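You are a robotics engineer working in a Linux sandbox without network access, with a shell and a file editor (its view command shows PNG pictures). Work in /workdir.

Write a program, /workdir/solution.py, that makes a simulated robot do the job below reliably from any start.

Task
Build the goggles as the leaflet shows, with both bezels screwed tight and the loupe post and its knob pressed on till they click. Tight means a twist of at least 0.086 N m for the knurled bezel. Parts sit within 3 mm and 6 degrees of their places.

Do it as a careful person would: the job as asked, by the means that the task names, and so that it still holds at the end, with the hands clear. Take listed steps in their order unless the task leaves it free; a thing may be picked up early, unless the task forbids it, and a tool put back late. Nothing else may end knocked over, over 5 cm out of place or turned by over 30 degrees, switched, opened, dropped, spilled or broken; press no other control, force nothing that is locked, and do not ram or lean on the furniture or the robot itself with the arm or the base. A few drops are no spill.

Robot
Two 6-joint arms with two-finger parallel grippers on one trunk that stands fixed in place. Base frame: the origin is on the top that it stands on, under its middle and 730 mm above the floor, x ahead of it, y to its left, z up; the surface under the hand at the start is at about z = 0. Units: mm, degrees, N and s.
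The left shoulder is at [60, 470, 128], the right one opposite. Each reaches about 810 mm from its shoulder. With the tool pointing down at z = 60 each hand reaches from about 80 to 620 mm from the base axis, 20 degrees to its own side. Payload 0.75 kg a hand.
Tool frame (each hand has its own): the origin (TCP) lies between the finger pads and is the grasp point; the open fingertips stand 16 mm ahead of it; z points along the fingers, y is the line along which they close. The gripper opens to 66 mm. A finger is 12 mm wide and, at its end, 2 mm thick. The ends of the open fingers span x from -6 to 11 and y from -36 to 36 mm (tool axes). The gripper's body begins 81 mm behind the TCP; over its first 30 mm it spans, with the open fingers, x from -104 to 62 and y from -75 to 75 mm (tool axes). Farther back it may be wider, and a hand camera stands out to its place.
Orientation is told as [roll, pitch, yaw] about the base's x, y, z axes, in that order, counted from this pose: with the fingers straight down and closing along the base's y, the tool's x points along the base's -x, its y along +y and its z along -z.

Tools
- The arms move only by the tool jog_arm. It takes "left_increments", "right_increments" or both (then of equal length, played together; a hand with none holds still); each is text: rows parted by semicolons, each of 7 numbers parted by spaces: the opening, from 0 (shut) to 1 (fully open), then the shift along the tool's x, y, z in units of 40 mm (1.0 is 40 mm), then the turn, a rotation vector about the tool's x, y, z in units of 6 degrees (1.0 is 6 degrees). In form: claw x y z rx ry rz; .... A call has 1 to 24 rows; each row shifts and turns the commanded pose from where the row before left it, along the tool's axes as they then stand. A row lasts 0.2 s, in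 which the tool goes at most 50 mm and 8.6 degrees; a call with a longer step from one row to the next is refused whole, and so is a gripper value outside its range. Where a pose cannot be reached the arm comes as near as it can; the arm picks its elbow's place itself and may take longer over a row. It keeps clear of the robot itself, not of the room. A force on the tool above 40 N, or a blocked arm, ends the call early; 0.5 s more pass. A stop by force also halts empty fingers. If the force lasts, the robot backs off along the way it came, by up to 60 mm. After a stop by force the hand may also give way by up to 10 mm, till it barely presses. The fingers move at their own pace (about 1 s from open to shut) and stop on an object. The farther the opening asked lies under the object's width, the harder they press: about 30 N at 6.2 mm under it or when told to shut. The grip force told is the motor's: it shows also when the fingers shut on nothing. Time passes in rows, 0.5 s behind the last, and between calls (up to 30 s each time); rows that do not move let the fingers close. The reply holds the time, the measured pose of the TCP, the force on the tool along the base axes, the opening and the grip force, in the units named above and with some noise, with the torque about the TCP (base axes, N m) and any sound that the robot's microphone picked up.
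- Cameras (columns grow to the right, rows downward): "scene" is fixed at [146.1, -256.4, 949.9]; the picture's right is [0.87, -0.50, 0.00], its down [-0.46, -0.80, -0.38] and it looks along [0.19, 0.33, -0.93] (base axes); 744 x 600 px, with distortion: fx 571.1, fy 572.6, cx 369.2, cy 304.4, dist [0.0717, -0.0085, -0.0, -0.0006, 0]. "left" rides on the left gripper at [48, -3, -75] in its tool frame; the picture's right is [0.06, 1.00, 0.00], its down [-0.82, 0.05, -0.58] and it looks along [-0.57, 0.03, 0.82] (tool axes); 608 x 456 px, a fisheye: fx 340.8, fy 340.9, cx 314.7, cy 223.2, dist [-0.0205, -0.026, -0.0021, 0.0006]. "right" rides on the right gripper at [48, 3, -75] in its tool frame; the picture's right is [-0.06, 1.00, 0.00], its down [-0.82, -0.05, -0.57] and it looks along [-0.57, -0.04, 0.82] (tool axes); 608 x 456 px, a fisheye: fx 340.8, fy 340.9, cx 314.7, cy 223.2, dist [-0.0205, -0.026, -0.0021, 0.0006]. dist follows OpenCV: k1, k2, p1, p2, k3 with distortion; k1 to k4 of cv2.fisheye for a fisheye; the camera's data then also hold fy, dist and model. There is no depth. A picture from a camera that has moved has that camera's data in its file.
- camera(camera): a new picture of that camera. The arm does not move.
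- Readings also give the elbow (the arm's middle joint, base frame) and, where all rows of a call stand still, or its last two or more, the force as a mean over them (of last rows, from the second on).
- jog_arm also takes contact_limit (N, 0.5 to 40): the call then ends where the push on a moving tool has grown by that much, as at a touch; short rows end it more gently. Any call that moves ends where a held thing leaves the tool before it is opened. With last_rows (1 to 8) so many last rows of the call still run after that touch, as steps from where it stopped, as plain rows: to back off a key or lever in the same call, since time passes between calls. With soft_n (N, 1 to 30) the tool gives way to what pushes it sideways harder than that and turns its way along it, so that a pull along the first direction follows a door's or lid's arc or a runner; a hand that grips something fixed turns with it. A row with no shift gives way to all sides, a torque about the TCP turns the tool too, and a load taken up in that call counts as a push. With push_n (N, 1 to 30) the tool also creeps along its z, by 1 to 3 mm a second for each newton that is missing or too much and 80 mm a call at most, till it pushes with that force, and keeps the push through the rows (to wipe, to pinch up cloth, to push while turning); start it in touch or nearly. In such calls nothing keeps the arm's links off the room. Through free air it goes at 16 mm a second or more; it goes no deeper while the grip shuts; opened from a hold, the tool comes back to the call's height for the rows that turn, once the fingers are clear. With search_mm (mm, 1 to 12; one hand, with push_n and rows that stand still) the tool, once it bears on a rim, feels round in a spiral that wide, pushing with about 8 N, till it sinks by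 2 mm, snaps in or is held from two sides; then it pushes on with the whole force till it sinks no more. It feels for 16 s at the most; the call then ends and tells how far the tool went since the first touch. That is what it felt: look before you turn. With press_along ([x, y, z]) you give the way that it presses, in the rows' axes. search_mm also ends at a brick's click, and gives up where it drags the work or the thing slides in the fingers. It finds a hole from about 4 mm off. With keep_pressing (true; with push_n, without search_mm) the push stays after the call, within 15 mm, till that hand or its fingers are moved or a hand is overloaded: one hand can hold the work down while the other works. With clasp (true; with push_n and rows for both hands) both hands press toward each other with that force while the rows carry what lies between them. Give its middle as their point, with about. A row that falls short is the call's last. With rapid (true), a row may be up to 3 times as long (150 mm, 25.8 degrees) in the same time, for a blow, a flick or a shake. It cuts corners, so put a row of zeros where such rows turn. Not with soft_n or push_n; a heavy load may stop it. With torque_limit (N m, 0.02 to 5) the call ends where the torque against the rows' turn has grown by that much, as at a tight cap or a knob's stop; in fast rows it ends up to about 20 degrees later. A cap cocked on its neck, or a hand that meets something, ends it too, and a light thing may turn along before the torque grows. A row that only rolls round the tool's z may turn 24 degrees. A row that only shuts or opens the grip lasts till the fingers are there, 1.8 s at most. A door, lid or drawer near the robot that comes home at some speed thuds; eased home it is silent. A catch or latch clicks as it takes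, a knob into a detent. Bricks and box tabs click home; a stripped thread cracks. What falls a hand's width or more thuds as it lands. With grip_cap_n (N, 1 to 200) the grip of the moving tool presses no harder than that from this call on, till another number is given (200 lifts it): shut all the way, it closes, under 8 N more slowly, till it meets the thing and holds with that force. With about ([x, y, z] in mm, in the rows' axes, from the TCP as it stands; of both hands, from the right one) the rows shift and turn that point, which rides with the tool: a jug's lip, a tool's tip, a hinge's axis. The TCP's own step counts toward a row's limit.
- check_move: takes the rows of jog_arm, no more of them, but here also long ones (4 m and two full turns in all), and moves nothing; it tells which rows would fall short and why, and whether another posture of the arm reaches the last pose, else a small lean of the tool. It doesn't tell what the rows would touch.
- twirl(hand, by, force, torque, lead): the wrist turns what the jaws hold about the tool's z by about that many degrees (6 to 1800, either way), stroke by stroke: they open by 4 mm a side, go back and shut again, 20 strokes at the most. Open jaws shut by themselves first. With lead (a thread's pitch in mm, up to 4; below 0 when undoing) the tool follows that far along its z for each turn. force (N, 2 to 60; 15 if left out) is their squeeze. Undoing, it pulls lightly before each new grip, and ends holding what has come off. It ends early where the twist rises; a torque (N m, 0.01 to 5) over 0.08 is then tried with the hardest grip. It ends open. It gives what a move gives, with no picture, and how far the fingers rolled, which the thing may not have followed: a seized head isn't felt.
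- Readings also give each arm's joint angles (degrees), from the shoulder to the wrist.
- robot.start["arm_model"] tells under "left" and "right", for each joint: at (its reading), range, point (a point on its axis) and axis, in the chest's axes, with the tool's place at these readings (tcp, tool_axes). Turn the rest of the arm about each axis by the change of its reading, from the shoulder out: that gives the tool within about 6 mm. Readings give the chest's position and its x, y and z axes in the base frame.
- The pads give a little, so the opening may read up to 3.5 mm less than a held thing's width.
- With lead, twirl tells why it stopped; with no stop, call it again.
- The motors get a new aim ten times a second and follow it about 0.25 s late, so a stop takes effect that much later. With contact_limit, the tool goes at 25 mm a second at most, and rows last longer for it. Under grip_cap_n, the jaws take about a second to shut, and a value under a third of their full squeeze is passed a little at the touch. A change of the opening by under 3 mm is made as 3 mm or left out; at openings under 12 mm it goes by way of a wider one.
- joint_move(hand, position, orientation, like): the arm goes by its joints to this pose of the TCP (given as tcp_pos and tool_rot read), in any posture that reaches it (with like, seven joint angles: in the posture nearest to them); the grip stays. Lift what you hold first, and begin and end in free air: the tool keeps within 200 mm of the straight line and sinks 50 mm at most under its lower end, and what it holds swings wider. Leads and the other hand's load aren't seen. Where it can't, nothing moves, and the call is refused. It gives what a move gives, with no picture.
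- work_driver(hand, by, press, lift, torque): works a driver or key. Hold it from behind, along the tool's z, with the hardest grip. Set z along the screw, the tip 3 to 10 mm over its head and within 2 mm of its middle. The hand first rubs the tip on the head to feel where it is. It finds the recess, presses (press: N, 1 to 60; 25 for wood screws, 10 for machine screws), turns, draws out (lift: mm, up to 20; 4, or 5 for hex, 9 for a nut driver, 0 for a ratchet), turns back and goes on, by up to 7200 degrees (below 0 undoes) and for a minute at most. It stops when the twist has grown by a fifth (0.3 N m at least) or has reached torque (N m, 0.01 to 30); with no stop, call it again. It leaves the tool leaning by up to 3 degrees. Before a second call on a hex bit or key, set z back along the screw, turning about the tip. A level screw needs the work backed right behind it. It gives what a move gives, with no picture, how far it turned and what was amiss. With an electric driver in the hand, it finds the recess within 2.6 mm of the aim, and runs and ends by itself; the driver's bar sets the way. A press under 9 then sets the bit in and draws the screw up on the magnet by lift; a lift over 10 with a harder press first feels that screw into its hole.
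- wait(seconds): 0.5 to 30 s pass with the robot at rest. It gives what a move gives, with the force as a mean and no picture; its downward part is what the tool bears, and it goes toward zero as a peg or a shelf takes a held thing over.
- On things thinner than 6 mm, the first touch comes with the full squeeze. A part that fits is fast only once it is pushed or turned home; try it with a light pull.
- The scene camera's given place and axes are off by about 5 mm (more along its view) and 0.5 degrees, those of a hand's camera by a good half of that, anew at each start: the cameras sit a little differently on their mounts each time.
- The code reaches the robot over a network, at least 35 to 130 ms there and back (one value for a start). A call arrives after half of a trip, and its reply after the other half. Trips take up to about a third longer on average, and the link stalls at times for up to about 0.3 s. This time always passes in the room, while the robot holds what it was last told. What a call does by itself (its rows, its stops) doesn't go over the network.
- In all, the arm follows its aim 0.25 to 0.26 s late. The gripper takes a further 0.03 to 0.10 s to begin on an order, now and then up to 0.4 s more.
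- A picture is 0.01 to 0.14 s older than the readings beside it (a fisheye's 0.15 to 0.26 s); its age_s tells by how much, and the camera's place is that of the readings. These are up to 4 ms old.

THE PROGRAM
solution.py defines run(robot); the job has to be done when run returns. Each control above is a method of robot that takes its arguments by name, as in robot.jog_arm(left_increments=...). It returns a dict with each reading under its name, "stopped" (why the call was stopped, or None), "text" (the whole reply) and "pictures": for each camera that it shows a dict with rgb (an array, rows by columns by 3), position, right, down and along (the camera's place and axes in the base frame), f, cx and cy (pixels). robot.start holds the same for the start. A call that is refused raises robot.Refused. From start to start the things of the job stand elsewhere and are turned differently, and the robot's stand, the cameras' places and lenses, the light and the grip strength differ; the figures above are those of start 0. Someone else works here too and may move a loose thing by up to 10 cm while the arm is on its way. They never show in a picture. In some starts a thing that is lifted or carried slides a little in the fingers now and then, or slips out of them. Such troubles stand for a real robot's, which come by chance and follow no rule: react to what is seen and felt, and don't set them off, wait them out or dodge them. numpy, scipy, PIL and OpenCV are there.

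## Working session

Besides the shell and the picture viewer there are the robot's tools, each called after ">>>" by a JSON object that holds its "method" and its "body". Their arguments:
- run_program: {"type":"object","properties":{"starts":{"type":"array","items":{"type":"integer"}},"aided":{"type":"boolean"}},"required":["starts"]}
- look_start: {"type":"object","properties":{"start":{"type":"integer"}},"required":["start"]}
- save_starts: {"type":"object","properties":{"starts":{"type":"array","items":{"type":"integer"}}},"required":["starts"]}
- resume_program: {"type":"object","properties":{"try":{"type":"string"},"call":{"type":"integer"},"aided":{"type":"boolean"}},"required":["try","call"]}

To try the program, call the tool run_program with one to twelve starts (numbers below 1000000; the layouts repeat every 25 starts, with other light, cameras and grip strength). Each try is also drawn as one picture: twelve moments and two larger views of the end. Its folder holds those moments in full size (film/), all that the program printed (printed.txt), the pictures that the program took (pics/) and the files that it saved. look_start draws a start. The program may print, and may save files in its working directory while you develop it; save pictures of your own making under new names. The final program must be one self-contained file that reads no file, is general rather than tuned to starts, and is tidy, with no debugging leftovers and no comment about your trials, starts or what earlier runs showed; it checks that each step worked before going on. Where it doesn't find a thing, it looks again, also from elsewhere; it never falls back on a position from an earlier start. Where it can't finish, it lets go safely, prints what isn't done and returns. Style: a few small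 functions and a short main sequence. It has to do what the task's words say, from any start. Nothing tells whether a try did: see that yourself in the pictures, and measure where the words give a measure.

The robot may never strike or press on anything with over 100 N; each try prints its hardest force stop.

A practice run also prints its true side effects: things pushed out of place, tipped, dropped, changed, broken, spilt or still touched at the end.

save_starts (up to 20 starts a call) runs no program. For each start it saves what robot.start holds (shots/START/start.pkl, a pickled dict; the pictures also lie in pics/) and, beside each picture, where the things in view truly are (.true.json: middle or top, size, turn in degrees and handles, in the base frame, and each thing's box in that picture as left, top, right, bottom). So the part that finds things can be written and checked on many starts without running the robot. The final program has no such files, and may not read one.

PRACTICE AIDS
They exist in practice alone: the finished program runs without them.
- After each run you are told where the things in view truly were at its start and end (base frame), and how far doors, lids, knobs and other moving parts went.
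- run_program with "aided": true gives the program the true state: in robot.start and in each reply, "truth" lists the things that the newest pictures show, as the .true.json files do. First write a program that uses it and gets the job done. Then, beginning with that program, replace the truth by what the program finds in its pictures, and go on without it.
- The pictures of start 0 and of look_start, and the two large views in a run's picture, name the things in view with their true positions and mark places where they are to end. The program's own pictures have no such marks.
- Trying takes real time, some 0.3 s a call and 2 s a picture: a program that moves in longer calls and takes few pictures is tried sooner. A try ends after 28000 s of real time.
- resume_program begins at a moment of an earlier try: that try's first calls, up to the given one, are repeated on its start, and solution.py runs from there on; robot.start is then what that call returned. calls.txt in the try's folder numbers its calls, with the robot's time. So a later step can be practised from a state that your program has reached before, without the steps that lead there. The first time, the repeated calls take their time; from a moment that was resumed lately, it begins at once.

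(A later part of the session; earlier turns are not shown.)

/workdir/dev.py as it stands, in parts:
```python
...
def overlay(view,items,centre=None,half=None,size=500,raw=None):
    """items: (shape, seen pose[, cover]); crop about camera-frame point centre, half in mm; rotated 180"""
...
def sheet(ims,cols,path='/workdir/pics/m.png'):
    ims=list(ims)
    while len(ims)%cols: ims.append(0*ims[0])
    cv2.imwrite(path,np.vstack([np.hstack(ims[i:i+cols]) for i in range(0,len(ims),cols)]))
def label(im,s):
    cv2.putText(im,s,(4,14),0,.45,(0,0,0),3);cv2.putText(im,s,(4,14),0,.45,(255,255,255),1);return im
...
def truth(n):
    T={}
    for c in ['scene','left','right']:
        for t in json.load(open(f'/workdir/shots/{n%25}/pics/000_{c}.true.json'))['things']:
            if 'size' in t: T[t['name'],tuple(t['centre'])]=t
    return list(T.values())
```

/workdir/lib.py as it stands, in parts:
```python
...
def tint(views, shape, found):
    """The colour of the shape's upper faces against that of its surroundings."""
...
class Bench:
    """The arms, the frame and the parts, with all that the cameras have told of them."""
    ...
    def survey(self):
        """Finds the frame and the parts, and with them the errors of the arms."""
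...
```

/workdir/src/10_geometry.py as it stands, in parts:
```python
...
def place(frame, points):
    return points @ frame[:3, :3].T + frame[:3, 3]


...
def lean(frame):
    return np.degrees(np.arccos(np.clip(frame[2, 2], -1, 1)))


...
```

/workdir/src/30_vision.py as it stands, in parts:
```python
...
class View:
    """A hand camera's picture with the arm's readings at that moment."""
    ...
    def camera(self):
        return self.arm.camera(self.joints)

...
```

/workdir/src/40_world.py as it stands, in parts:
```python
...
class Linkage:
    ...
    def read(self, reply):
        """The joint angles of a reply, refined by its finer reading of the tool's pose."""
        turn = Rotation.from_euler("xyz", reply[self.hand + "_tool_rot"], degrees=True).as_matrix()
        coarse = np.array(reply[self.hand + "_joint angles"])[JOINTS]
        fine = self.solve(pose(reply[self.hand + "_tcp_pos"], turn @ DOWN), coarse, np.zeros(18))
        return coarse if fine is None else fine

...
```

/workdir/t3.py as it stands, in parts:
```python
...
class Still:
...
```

```bash
cd /workdir; cat plan_old.py acts.py harness.py dev.py lg.sh last.sh solution.py
```

```text
# ---------------------------------------------------------------- choosing a grasp

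def up(frame, height):
    return shift(z=height) @ frame


def columns(shape, frame):
    """Upright cylinders (x, y, radius, top) that hold the shape at that pose."""
    return [(*place(frame, np.array([x, y, z]))[:2], radius, frame[2, 3] + z)
            for x, y, profile in shape.bodies for radius, z in profile]


def room(points, obstacles):
    """The least distance from these points to upright cylinders."""
    x, y, radius, top = np.transpose(obstacles)[:, :, None]
    beside = np.hypot(points[:, 0] - x, points[:, 1] - y) - radius
    return np.hypot(np.maximum(beside, 0), np.maximum(points[:, 2] - top, 0)).min()


def finger_points(opening):
    return np.array([(x, side * (opening / 2 + y), 16 - h) for h in (0, 4, 8, 14, 22, 32, 45, 60) for side in (1, -1)
                     for x in np.linspace(-1.7 - 0.35 * h, 8.9 + 0.18 * h, 4) for y in (0, 2 + 0.43 * h)])


def grasp(part, turn, tilt):
    """The tool's pose in the part's frame."""
    pad = 0.5 if part.shape is BEZEL else 3.3 + 0.13 * tilt
    return hand_pose(part.grip + (0, 0, 0.025 * tilt), turn, tilt) @ shift(-pad, 0, -16)


def effort(arm, tool, opening, obstacles):
    """How awkward a pose of the tool is: stretched, twisted or close to other things."""
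    joints = arm.posture(up(tool, 20))
    if joints is None or arm.posture(up(tool, 50)) is None:
        return np.inf
    body = place(tool, np.array(list(product((-104, 62), (-75, 75), [-81]))))
    if (body[:, 0] - 0.7 * body[:, 2]).max() > LEAFLET_FOOT:
        return np.inf
    clear = room(place(tool, finger_points(opening)), obstacles)
    return (max(0, 45 - joints[2]) / 12) ** 2 + (joints[5] / 80) ** 2 + 30 * max(0, 1 - clear / 6) ** 2


def plan(arms, part, goal, obstacles):
    """The cheapest way to take the part and set it at goal: cost, arm, grasp and the goal as turned."""
    ways, known = [(np.inf, None, None, None)], {}
    tilts = [0] if part.shape is BEZEL else (0, 7, 14, 20, 26)
    for arm, tilt, turn in product(arms, tilts, part.turns):
        hold = grasp(part, turn, tilt)
        taking = effort(arm, part.mark.pose @ hold, min(66, part.width + 12), obstacles) + (tilt / 12) ** 2
        for spin in range(0, 360, part.period) if taking < ways[0][0] else ():
            key = arm, tilt, (turn + spin) % 360
            if key not in known:
                known[key] = effort(arm, goal @ shift(rz=spin) @ hold, part.width + 6, obstacles)
            if taking + known[key] < ways[0][0]:
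                ways[0] = taking + known[key], arm, hold, goal @ shift(rz=spin)
    return ways[0]


LEAFLET_FOOT = 530
from harness import *
KEYS='green orange copper silver knurledL knurledR loupe large small copperk'.split()
def setup(w):
    w.parts=leaflet();w.frame=Part('frame',FRAME,(0,0),np.eye(4),0,(0,0,0),0);w.frame.mark=w.P['goggle'];w.done=[]
    for p,k in zip(w.parts,KEYS): p.mark=w.P[k]
    w.fixed=[(*p.mark.pose[:2,3],13,19) for p in w.parts[:4]]+[(*w.parts[6].mark.pose[:2,3],9,20)]
def obstacles(w,but=None): return w.fixed+columns(w.frame.shape,w.frame.mark.pose)+[c for q in w.parts if q is not but and q not in w.done for c in columns(q.shape,q.mark.pose)]
def resee(w,v,p,half=6,cover=None):
    m=p.mark;tl=m.spread[3]>1
    T,s=track(v,p.shape,m.pose,half,[3,3,1,*([3,3] if tl else [.5,.5]),3],cover);d=gap(m.pose,T)
    if s>.45:
        if norm(d[:2])>1.5 or abs(d[5])>1.5 or getattr(m,'touched',0):
            p.mark=m=Landmark(pose((*T[:2,3],m.guess[2,3]))@shift(rz=heading(T)),[50,50,*m.spread[2:5],50]);m.pose=T;w.M.append(m)
        m.add(v,p.shape,T,cover);calibrate(w.A,w.M,2)
        T,s=fit([(v,v.camera())],p.shape,m.pose,[2,2,.3,.2,.2,2],(2,1.5,1,1),cover)
    say(' see',p.name,'score',s,'moved',d,'at',T[:3,3]);return T
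def top(p): return p.shape.points[:,2].max()
def settle(a,G,P,*tol):
    n=a.robot.n;ok=a.settle(G,P,*tol);say(' settle',ok,a.robot.n-n,'miss',place(a.now(),P)-place(G,P),'ang',gap(G,a.now())[3:]);return ok
def relax(a): a.order=a.joints-a.sag
def pick(w,a,p,hold):
    G=p.mark.pose@hold;P=place(inv(hold),p.grip);over=top(p)-p.grip[2]
    a.grip(min(66,p.width+12))
    a.jump(a.posture(up(G,50+over)) if a.now()[2,3]<0 else next(j for j in (a.posture(up(G,h)) for h in (130,100,70,50)) if j is not None))
    a.glide(up(G,over+22));v=a.look();T=resee(w,v,p);G=T@hold
    a.glide(up(G,min(over,14)+6),pace=12);settle(a,up(G,min(over,14)+4),P,1,2,4)
    v=a.look();T=resee(w,v,p);G=T@hold;show(v,[(p.shape,T)],p.name,45,p.grip)
    thin=top(p)<6
    if not thin: a.glide(up(G,2),pace=5)
    settle(a,G,P,.8,*((.6,.8) if thin else (1.5,1.5)))
    a.grip(0);H=inv(a.now())@T;H[1,3]-=place(H,p.grip)[1];say(' shut',a.width,a.reply[a.hand+'_grasp_force'])
    a.glide(up(a.now(),25),pace=6);state(a,' lifted');return inhand(a,a.look(),p,H,1)
def inhand(a,v,p,H,pic=0):
    g=pose(p.grip);sh=p.shape.at(inv(g));N,s=fit([(v,a.mount)],sh,H@g,[1.5,1.5,1,3,3,3]);N=N@inv(g)
    say(' inhand',s,gap(H,N),place(N,p.grip))
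    if pic: show(v,[(p.shape,a.now()@N)],'held',45,p.grip)
    return N
def carry(w,a,p,H,D):
    A=a.now()@H;line=np.linspace(A[:3,3],D[:3,3],30);o=np.array(obstacles(w,p))
    near=(np.hypot(line[:,0,None]-o[:,0],line[:,1,None]-o[:,1])-o[:,2]).min(0)<55
    z=max(o[near,3].max()+15,D[2,3],A[2,3])
    a.glide(up(a.now(),z-A[2,3]));a.glide(up(D,z-D[2,3])@inv(H));a.glide(D@inv(H),pace=12)
def both(w,a,p,H,pic=None):
    v=a.look();H=inhand(a,v,p,H);cover=p.shape.at(inv(w.frame.mark.pose)@a.now()@H);F=resee(w,v,w.frame,cover=cover)
    if pic: show(v,[(p.shape,a.now()@H),(w.frame.shape,F,cover)],pic,45,p.grip)
    return H,F
def offer(w,p):
    """pick p and hover it over its entry"""
    F=w.frame.mark.pose;E=p.seat.copy();E[2,3]=p.entry
    c,a,hold,D=plan(w.A,p,F@(up(E,2) if top(p)<6 else p.seat),obstacles(w,p));say('==',p.name,a.hand,c,'tilt',180-lean(hold),'yaw',heading(D@hold)+180)
    for b in w.A:
        if b is not a and abs(b.now()[1,3])<380: park(b)
    E=inv(F)@D;E[2,3]=p.entry;H=pick(w,a,p,hold)
    while a.width<5: p.mark.touched=1;H=pick(w,a,p,hold)
    carry(w,a,p,H,up(F@E,18));H,F=both(w,a,p,H)
    a.glide(up(F@E,5)@inv(H),pace=6);settle(a,up(F@E,3)@inv(H),place(H,p.axis),.8,1.5,4);H,F=both(w,a,p,H,'over')
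    settle(a,up(F@E,2)@inv(H),place(H,p.axis),.4,1.2,2.5);w.cur=a,p,H,E,F;return w.cur
def rel(w,tag=''):
    a,p,H,E,F=w.cur;d=gap(F@E@pose(p.axis),a.now()@H@pose(p.axis));say(' rel',tag,d);return d
def leave(w,a,p,h=30):
    a.grip(min(66,p.width+8));a.glide(up(a.now(),h),pace=8);w.frame.mark.touched=1
    v=a.look();F=resee(w,v,w.frame,cover=p.shape.at(p.seat));S=F@w.cur[3];S[2,3]=F[2,3]+p.seat[2,3]
    T,s=fit([(v,v.camera())],p.shape,S,[1,1,3,3,3,3],cover=w.frame.shape.at(inv(S)@F));say(' seated',s,gap(S,T));show(v,[(p.shape,T)],'after',45,p.grip)
    w.frame.shape=w.frame.shape+p.shape.at(p.seat);w.done.append(p)
def downward(a): return (-a.now()[2,:3]).tolist()
def pin(w,a):
    F=w.frame.mark.pose;spot=place(F,np.array([0,39+a.side*108,1.5]));P=np.array([8.9,0,16])
    G=hand_pose(spot,heading(F)-a.side*65,40)@pose(-P);a.grip(0)
    a.jump(a.posture(up(G,70)@shift(z=-60)));a.glide(up(G,15));settle(a,up(G,6),P,2,3,6)
    a.send([a.order]*8,push_n=7,press_along=downward(a),keep_pressing=True);state(a,'pinned');say(' at',place(inv(F)@a.now(),P));relax(a)
def unpin(w,a): a.glide(up(a.now(),25));a.glide(up(a.now(),45)@shift(z=-60));park(a)
def lookbezel(w,a,p,tag):
    v=a.look();w.frame.mark.touched=1;F=resee(w,v,w.frame,cover=p.shape.at(up(p.seat,2)))
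    T,s=fit([(v,v.camera())],p.shape,F@up(p.seat,2),[1,1,3,3,3,3]);say('bezel',s,gap(F@p.seat,T));show(v,[(p.shape,T)],tag,80);return T
def roll(a,by,step,**o):
    n=int(abs(by)/step)+1;first=a.order
    return a.send([first]+[first+np.r_[0,0,0,0,0,by*(k+1)/n] for k in range(n)],**o)
def screw(w,p,a,b):
    pin(w,b);T=lookbezel(w,a,p,'pinned');P=np.array([.5,0,16]);F=w.frame.mark.pose;yaw=heading(F)+(30 if a.side>0 else 178)
    G=hand_pose(place(T,np.array([0,0,-1.])),yaw)@pose(-P);a.glide(up(G,35));a.glide(up(G,18));settle(a,up(G,17),P,1,2,4);a.glide(up(G,2),pace=5);total=0
    for k in range(12):
        settle(a,G,P,1,3,3);j=a.joints[5];a.opening=0;roll(a,-a.side*120,12,torque_limit=.15,grip_cap_n=15);state(a,'stroke');stop=a.reply['stopped'];total+=abs(a.joints[5]-j);say(total,a.reply[a.hand+'_grasp_force'])
        if stop: a.order[5]=a.joints[5]
        a.opening=66;roll(a,j-a.joints[5],24,grip_cap_n=200)
        if stop: break
    T=lookbezel(w,a,p,'tw');a.opening=0;j=a.joints[5];roll(a,-a.side*2.5,.5);state(a,'check');say(a.joints[5]-j);a.grip(66)
    a.glide(up(a.now(),40),pace=10);unpin(w,b);w.frame.shape=w.frame.shape+p.shape.at(p.seat);w.done.append(p)
def unload(a):
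    a.order=a.joints-a.sag;goal=a.told(a.order);angles=Rotation.from_matrix(goal[:3,:3]@DOWN).as_euler("xyz",degrees=True)
    a.take(a.robot.joint_move(hand=a.hand,position=goal[:3,3].tolist(),orientation=angles.tolist(),like=np.insert(a.order,2,0).tolist()))
"""dev: truth-guided survey, state saving for resume"""
from collect import *
from boot import KIND,true_pose
import re
LOG=open('log.txt','a')
def say(*a): print(*[np.round(x,2) if isinstance(x,(float,np.floating)) else x for x in a],file=LOG,flush=True)
class W: pass
def survey(robot):
    n=int(re.search(r'start(\d+)',os.getcwd()).group(1));w=W();A,V=collect(robot)
    for a in A: a.find_mount([v for v in V if v.arm is a][::2])
    tt=[t for t in truth(n) if t['name'] in KIND];tt.sort(key=lambda t:t['name']!='goggle frame')
    for rnd,half in enumerate((40,14,5,4)):
        M=[]
        for k,t in enumerate(tt if rnd else tt[:1]):
            sh=getattr(lib,KIND[t['name']]);tl=10 if t['tilt'] else .1
            m=Landmark(true_pose(t),[1,1,2 if t['tilt'] else .2,tl,tl,1]);M.append(m);m.name=t['name'];m.shape=sh
            g=old[k].pose if rnd>1 else m.pose;tl=3 if rnd<2 or t['tilt'] else .5
            for v in V:
                if norm(v.camera()[:3,3]-g[:3,3])>420: continue
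                T,s=track(v,sh,g,half,[5,5,max(1,half/3),tl,tl,5])
                if s>.5: m.add(v,sh,T)
        calibrate(A,M,6);old=M
    w.A=A;w.L,w.R=A;w.M=M;w.P={}
    for m in M: w.P[m.name.split()[0]+(('L' if m.pose[1,3]>50 else 'R') if 'bezel' in m.name else 'k' if 'knob' in m.name else '')]=m
    return w
def save(w,robot,name):
    for a in w.A: a.robot=None
    n=int(re.search(r'start(\d+)',os.getcwd()).group(1))
    pickle.dump((w,robot.n),open(f'/workdir/state/{name}_{n}.pkl','wb'));say('SAVED',name,'call',robot.n,os.path.basename(os.getcwd()))
    for a in w.A: a.robot=robot
def restore(robot,name):
    n=int(re.search(r'start(\d+)',os.getcwd()).group(1));w,k=pickle.load(open(f'/workdir/state/{name}_{n}.pkl','rb'));r=Rec(robot,k)
    for a in w.A: a.robot=r
    return w,r
SH=[]
def show(v,items,text,half=60,at=(0,0,0)):
    C=v.camera();it=[(i[0],inv(C)@i[1],*i[2:]) for i in items];c=place(it[0][1],np.array(at,float))
    SH.append(label(overlay(v,it,c,half,400),text));SH.append(overlay(v,[],c,half,400));sheet(SH[-16:],4,'sheet.png');sheet(SH[-16:],4)
def see(w,v,key,half=6,cover=None,shape=None,fresh=False):
    m=w.P[key];sh=shape or m.shape;T,s=track(v,sh,m.pose,half,[3,3,1,.5,.5,3],cover);d=gap(m.pose,T)
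    if s>.5:
        if fresh or norm(d[:2])>1.5 or abs(d[5])>1.5:
            n=Landmark(pose((*T[:2,3],m.guess[2,3]))@shift(rz=heading(T)),[50,50,*m.spread[2:5],50]);n.name,n.shape=m.name,m.shape;w.P[key]=m=n;w.M.append(n)
        m.add(v,sh,T,cover);calibrate(w.A,w.M,2)
        T,s=fit([(v,v.camera())],sh,m.pose,[2,2,.3,.2,.2,2],(2,1.5,1,1),cover)
    say('see',key,'score',s,'moved',d,'vs mark',gap(m.pose,T),'at',T[:3,3]);return T
def park(a): a.jump(a.posture(hand_pose((230,400*a.side,250),-30*a.side)))
def up(T,h): return pose((0,0,h))@T
def state(a,tag): r=a.reply;say(tag,'tip',place(a.now(),np.array([3.6,0,16])),'w',a.width,'F',r[a.hand+'_contact_force'],'M',r[a.hand+'_moment'],'stop',r['stopped'],'|',[l for l in r['text'].split('\n') if not re.match(r'(left|right)(_| joints)|chest|clock|stopped',l)])
import sys,pickle,time,glob,json,os
sys.path.insert(0,'/workdir')
from lib import *
import lib
np.set_printoptions(precision=2,suppress=True,linewidth=200)
def overlay(view,items,centre=None,half=None,size=500,raw=None):
    """items: (shape, seen pose[, cover]); crop about camera-frame point centre, half in mm; rotated 180"""
    if centre is None: c=np.array([304,228.]);h=304
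    else: c=view.pixels(np.array(centre,float));h=half*341/norm(centre)
    k=size/(2*h);M=np.array([[-k,0,size/2+k*c[0]],[0,-k,size/2+k*c[1]]])
    im=cv2.warpAffine(np.uint8(view.rgb if raw is None else raw)[:,:,::-1],M,(size,size),flags=cv2.INTER_CUBIC)
    for it in items:
        sh,T=it[:2];eye=inv(T)[:3,3];P,D=sh.edges(eye)
        if len(it)>2 and it[2]: P=P[~it[2].hides(P,eye)]
        X=place(T,P);ok=view.shows(X)
        for u,o in zip(view.pixels(X)@M[:,:2].T+M[:,2],ok): cv2.circle(im,tuple(np.rint(u*8).astype(int).tolist()),7,(255,255,0) if o else (255,0,255),-1,cv2.LINE_AA,3)
    return im
def sheet(ims,cols,path='/workdir/pics/m.png'):
    ims=list(ims)
    while len(ims)%cols: ims.append(0*ims[0])
    cv2.imwrite(path,np.vstack([np.hstack(ims[i:i+cols]) for i in range(0,len(ims),cols)]))
def label(im,s):
    cv2.putText(im,s,(4,14),0,.45,(0,0,0),3);cv2.putText(im,s,(4,14),0,.45,(255,255,255),1);return im
class Rec:
    """robot proxy that records calls"""
    def __init__(s,robot,n0=0): s._r=robot;s.start=robot.start;s.Refused=robot.Refused;s.log=[];s.n=n0
    def __getattr__(s,k):
        f=getattr(s._r,k)
        def g(**kw):
            r=f(**kw);s.n+=1;s.log.append((k,kw,pack(r)));return r
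        return g
    def dump(s,path='calls.pkl'): pickle.dump((pack(s.start),s.log),open(path,'wb'))
def pack(r):
    r={k:v for k,v in r.items() if k not in('left','right','scene')}
    if r.get('pictures'): r['pictures']={h:{**p,'rgb':cv2.imencode('.png',p['rgb'])[1]} for h,p in r['pictures'].items()}
    return r
def unpack(r):
    if r.get('pictures'): r={**r,'pictures':{h:{**p,'rgb':cv2.imdecode(p['rgb'],1)} for h,p in r['pictures'].items()}}
    return r
class Replay:
    class Refused(Exception): pass
    def __init__(s,path): st,s.log=pickle.load(open(path,'rb'));s.start=unpack(st);s.n=0
    def __getattr__(s,k):
        def g(**kw):
            if s.n>=len(s.log) or s.log[s.n][0]!=k: raise EOFError('replay ends at %d'%s.n)
            s.n+=1;return unpack(s.log[s.n-1][2])
        return g
def truth(n):
    T={}
    for c in ['scene','left','right']:
        for t in json.load(open(f'/workdir/shots/{n%25}/pics/000_{c}.true.json'))['things']:
            if 'size' in t: T[t['name'],tuple(t['centre'])]=t
    return list(T.values())
for d in $(/workdir/last.sh ${1:-1}); do echo $d; cat $d/log.txt | sed 's/  */ /g'; tail -5 $d/printed.txt; done
ls -d /workdir/runs/* | tail -${1:-1}
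import sys; sys.path.insert(0,'/workdir')
from acts import *
def run(robot):
    w,r=restore(robot,'over9');a,p,H,E,F=w.cur
    for n in (2,3,5,8):
        a.send([a.order]*8,push_n=n,press_along=downward(a));state(a,'push %d'%n);rel(w)
    a.send([a.order]*4);state(a,'rest');unload(a);state(a,'unloaded');rel(w)
    a.grip(26);state(a,'open');a.glide(up(a.now(),25),pace=8);state(a,'up');v=a.look();F=resee(w,v,w.frame)
    T,s=fit([(v,v.camera())],p.shape,F@up(p.seat,4),[.3,.3,3,.1,.1,.1]);say(s,gap(F@p.seat,T));show(v,[(p.shape,T)],'set',30)
    a.grip(0);P=np.array([3.6,0,16]);G=hand_pose(place(T,np.array([0,0,15])),heading(a.now())+180)@pose(-P)
    settle(a,up(G,3),P,.6,2,3);w.G=G;w.T=T;save(w,r,'knobtop')
    for n in (4,8,12,15,18,21,24):
        a.send([a.order]*8,push_n=n,press_along=downward(a));state(a,'push %d'%n);say(place(a.now(),P)-place(G,P),gap(G,a.now())[3:])
        if a.reply.get('heard'): break
    v=a.look();show(v,[(w.frame.shape,F)],'pressed',60,(22,-38,60));unload(a);state(a,'unloaded');a.glide(up(a.now(),25),pace=8);a.grip(66);v=a.look();F=resee(w,v,w.frame)
    T,s=fit([(v,v.camera())],p.shape,F@up(p.seat,2),[.3,.3,3,.1,.1,.1]);say(s,gap(F@p.seat,T));show(v,[(p.shape,T)],'set',30)
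```

View /workdir/start0/pics/000_scene.png

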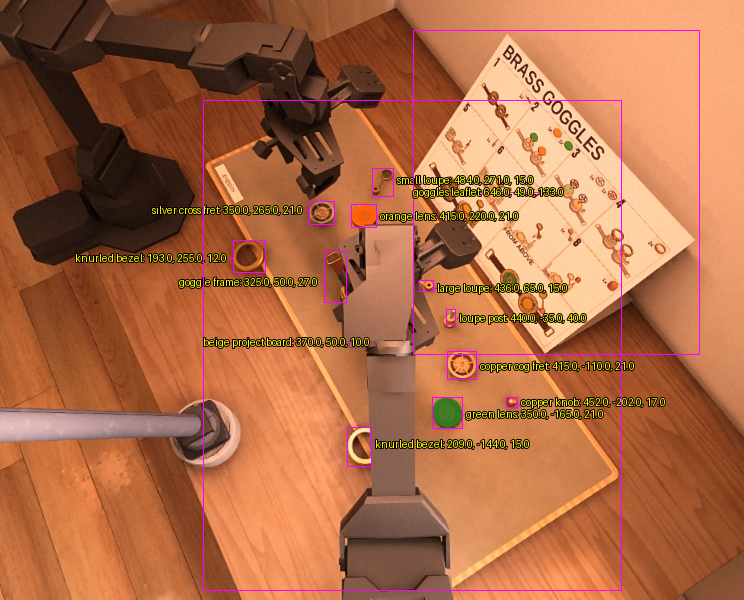

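```bash
cd /workdir; export OMP_NUM_THREADS=1 OPENBLAS_NUM_THREADS=1; cat > t4.py <<'E'
from t3 import *
def job2(d):
    n=int(d.split('start')[1]);r=Still(d);b=Bench(r);t=time.time();A={a.hand:a for a in b.arms};ex=b.examine;out=[];tt=truth(n);ims=[]
    b.tour=lambda st:[View(pic,A[h],A[h].read(rep),rep[h+'_gripper_width']) for h,rep,pic in r.shots]
    def spy(part,views,spot,doubt):
        o=ex(part,views,spot,doubt)
        if o[0]>.4 and part.name in ('left bezel','right bezel','knob','loupe post'):
            c=o[1][:3,3];t=min(tt,key=lambda t:norm(c[:2]-t['centre'][:2]));best=sorted(o[2],key=lambda i:-i[2])[:4]
            out.append(f"{part.name} {o[0]:.2f} at {c} lean {lean(o[1]):.0f} near {t['name']} {norm(c[:2]-t['centre'][:2]):.0f} tint {tint([v for v,*_ in best],part.shape,o[1])} {np.array([s for *_,s in o[2]])}")
            v,T,_=best[0];S=inv(v.camera())@T;ims.append(label(overlay(v,[(part.shape,S)],place(S,np.array([0,0,part.shape.top/2])),45,250),'%s %.2f'%(part.name,o[0])))
        return o
    b.examine=spy;b.survey();sheet(ims,6,'pics/m%d.png'%n);return '\n'.join(out)
if __name__=='__main__':
    for o in Pool(2).imap(job2,sorted(sum([glob.glob(x) for x in sys.argv[1:]],[]))): print(o,flush=True)
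E
python t4.py 'runs/013_start[01]'
```

```text
left bezel 0.66 at [184.43 254.41  10.28] lean 2 near knurled bezel 9 tint [-0.   -0.34] [0.58 0.66 0.8  0.61]
left bezel 0.73 at [ 202.49 -145.58    9.88] lean 1 near knurled bezel 7 tint [ 0.   -0.36] [0.76 0.69 0.74 0.7  0.71]
left bezel 0.75 at [321.81  11.41  14.01] lean 5 near goggle frame 39 tint [ 0.02 -0.26] [0.5  0.64 0.73 0.74 0.79 0.74 0.49 0.49 0.52 0.39]
left bezel 0.65 at [321.54  79.88  10.96] lean 3 near goggle frame 30 tint [ 0.03 -0.31] [0.23 0.29 0.33 0.32 0.35 0.33 0.55 0.69 0.69 0.39 0.7 ]
left bezel 0.71 at [321.33  79.91  11.98] lean 8 near goggle frame 30 tint [ 0.01 -0.24] [0.43 0.42 0.44 0.42 0.48 0.68 0.74 0.64 0.66 0.75]
left bezel 0.55 at [323.   106.72   5.16] lean 2 near goggle frame 57 tint [ 0.13 -0.47] [0.61 0.57 0.68 0.23 0.31 0.34 0.3  0.35 0.31 0.33]
right bezel 0.73 at [ 203.17 -143.08    9.64] lean 2 near knurled bezel 6 tint [ 0.   -0.35] [0.76 0.69 0.74 0.7  0.71]
right bezel 0.70 at [184.72 256.15   9.38] lean 2 near knurled bezel 8 tint [-0.   -0.34] [0.61 0.76 0.79 0.62]
right bezel 0.67 at [321.81  81.99  11.86] lean 3 near goggle frame 32 tint [ 0.04 -0.31] [0.24 0.37 0.41 0.46 0.35 0.34 0.58 0.68 0.69 0.42 0.74]
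right bezel 0.72 at [316.68  81.69  14.3 ] lean 6 near goggle frame 33 tint [ 0.03 -0.25] [0.45 0.51 0.51 0.42 0.55 0.67 0.74 0.69 0.72 0.74]
right bezel 0.54 at [322.61  -3.69   9.77] lean 3 near goggle frame 54 tint [ 0.15 -0.46] [0.32 0.29 0.28 0.31 0.36 0.4  0.31 0.51 0.57 0.67]
right bezel 0.64 at [320.33  30.96   2.52] lean 1 near goggle frame 20 tint [ 0.05 -0.14] [0.33 0.59 0.63 0.71 0.38 0.65 0.2  0.21 0.2  0.25]
loupe post 0.68 at [432.26 -34.44  12.94] lean 1 near loupe post 8 tint [-0.03  0.07] [0.67 0.66 0.65 0.71 0.72 0.64 0.7  0.7 ]
loupe post 0.70 at [435.42 -37.12   6.28] lean 1 near loupe post 5 tint [-0.    0.02] [0.66 0.66 0.64 0.71 0.71 0.63 0.69 0.7  0.72]
loupe post 0.44 at [ 398.25 -121.93  -13.36] lean 2 near copper cog fret 21 tint [ 0.19 -0.18] [0.38 0.57 0.41 0.38]
knob 0.62 at [ 446.03 -202.99   11.7 ] lean 3 near copper knob 6 tint [ 0.22 -0.16] [0.63 0.6  0.65]
knob 0.56 at [450.5   43.03 -10.43] lean 4 near large loupe 26 tint [ 0.05 -0.26] [0.6  0.54 0.52 0.63 0.46 0.53 0.24 0.54 0.54 0.17]
knob 0.42 at [365.18 -29.7  -22.51] lean 8 near loupe post 75 tint [ 0.01 -0.01] [0.62 0.15 0.16 0.4  0.16 0.41 0.25 0.2  0.34]
knob 0.56 at [468.48 265.21 -20.96] lean 11 near small loupe 17 tint [ 0.09 -0.4 ] [0.54 0.65 0.58 0.54]
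knob 0.53 at [444.22 -35.91  -5.49] lean 10 near loupe post 4 tint [ 0.24 -0.59] [0.56 0.45 0.38 0.59 0.58 0.4  0.24 0.22 0.37]
knob 0.54 at [466.01 263.9  -14.28] lean 9 near small loupe 19 tint [ 0.07 -0.42] [0.61 0.57 0.52]
left bezel 0.80 at [ 265.75 -207.12    9.37] lean 0 near knurled bezel 7 tint [ 0.01 -0.37] [0.86 0.76 0.77]
left bezel 0.80 at [ 81.85 149.17   0.56] lean 1 near knurled bezel 5 tint [-0.11 -0.2 ] [0.85 0.83 0.74 0.81]
left bezel 0.76 at [335.39  12.59  13.43] lean 6 near goggle frame 39 tint [ 0.06 -0.38] [0.7  0.64 0.75 0.67 0.76 0.79 0.74 0.43 0.5  0.46 0.47 0.37]
left bezel 0.74 at [333.96  81.21  11.72] lean 9 near goggle frame 32 tint [ 0.06 -0.31] [0.5  0.49 0.5  0.43 0.52 0.68 0.63 0.75 0.64 0.64 0.74 0.77]
left bezel 0.67 at [328.06  80.45  12.05] lean 3 near goggle frame 31 tint [ 0.06 -0.4 ] [0.2  0.27 0.33 0.31 0.17 0.3  0.33 0.61 0.71 0.66 0.38 0.7 ]
left bezel 0.57 at [335.85  -5.08   7.49] lean 4 near goggle frame 56 tint [ 0.15 -0.49] [0.25 0.22 0.26 0.28 0.26 0.37 0.29 0.31 0.58 0.49 0.51 0.68]
right bezel 0.80 at [ 265.76 -207.33    9.45] lean 0 near knurled bezel 7 tint [ 0.01 -0.37] [0.86 0.76 0.77]
right bezel 0.68 at [335.34  18.45  10.57] lean 6 near goggle frame 33 tint [ 0.09 -0.41] [0.44 0.62 0.67 0.71 0.48 0.71 0.23 0.36 0.41 0.48 0.38]
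right bezel 0.66 at [328.1   79.81  11.14] lean 2 near goggle frame 30 tint [ 0.06 -0.4 ] [0.21 0.28 0.34 0.31 0.2  0.33 0.33 0.59 0.7  0.65 0.37 0.68]
right bezel 0.49 at [331.03  33.57  -1.79] lean 5 near goggle frame 18 tint [ 0.07 -0.22] [0.12 0.49 0.55 0.64 0.12 0.44 0.18 0.14 0.15 0.17 0.19 0.16]
right bezel 0.70 at [335.55  94.98  15.85] lean 6 near goggle frame 46 tint [ 0.15 -0.52] [0.77 0.61 0.65 0.66 0.75 0.42 0.49 0.53 0.39 0.53 0.53 0.4  0.55]
right bezel 0.56 at [335.77  -6.24   6.47] lean 6 near goggle frame 57 tint [ 0.15 -0.49] [0.15 0.16 0.16 0.11 0.24 0.25 0.26 0.21 0.39 0.56 0.6  0.67]
loupe post 0.70 at [443.03 -29.66  14.29] lean 0 near loupe post 6 tint [-0.01  0.01] [0.68 0.71 0.6  0.65 0.62 0.72 0.65 0.66 0.73]
loupe post 0.69 at [446.75 -34.52   8.22] lean 1 near loupe post 7 tint [-0.03  0.06] [0.67 0.71 0.6  0.66 0.63 0.72 0.66 0.64 0.72]
loupe post 0.40 at [421.31 -91.72 -12.76] lean 1 near copper cog fret 19 tint [ 0.24 -0.17] [0.41 0.56 0.36 0.27 0.22]
knob 0.56 at [464.17  44.03 -10.25] lean 7 near large loupe 35 tint [ 0.06 -0.32] [0.58 0.55 0.57 0.6  0.56 0.17 0.46 0.56 0.27]
knob 0.43 at [324.19 -78.31  16.06] lean 6 near green lens 90 tint [ 0.07 -0.18] [0.4  0.34 0.35 0.42 0.4  0.57 0.34 0.3  0.37]
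knob 0.51 at [457.68 -35.07  -5.36] lean 11 near loupe post 18 tint [ 0.23 -0.6 ] [0.48 0.51 0.43 0.59 0.52 0.41 0.27 0.2 ]
knob 0.47 at [357.97 -14.8   -7.3 ] lean 3 near beige project board 66 tint [ 0.04 -0.19] [0.29 0.59 0.58 0.42 0.46 0.21 0.38 0.3  0.34]
knob 0.55 at [458.87  27.25 -11.31] lean 2 near large loupe 44 tint [ 0.05 -0.2 ] [0.14 0.16 0.16 0.13 0.49 0.47 0.6  0.55 0.57 0.56]
```

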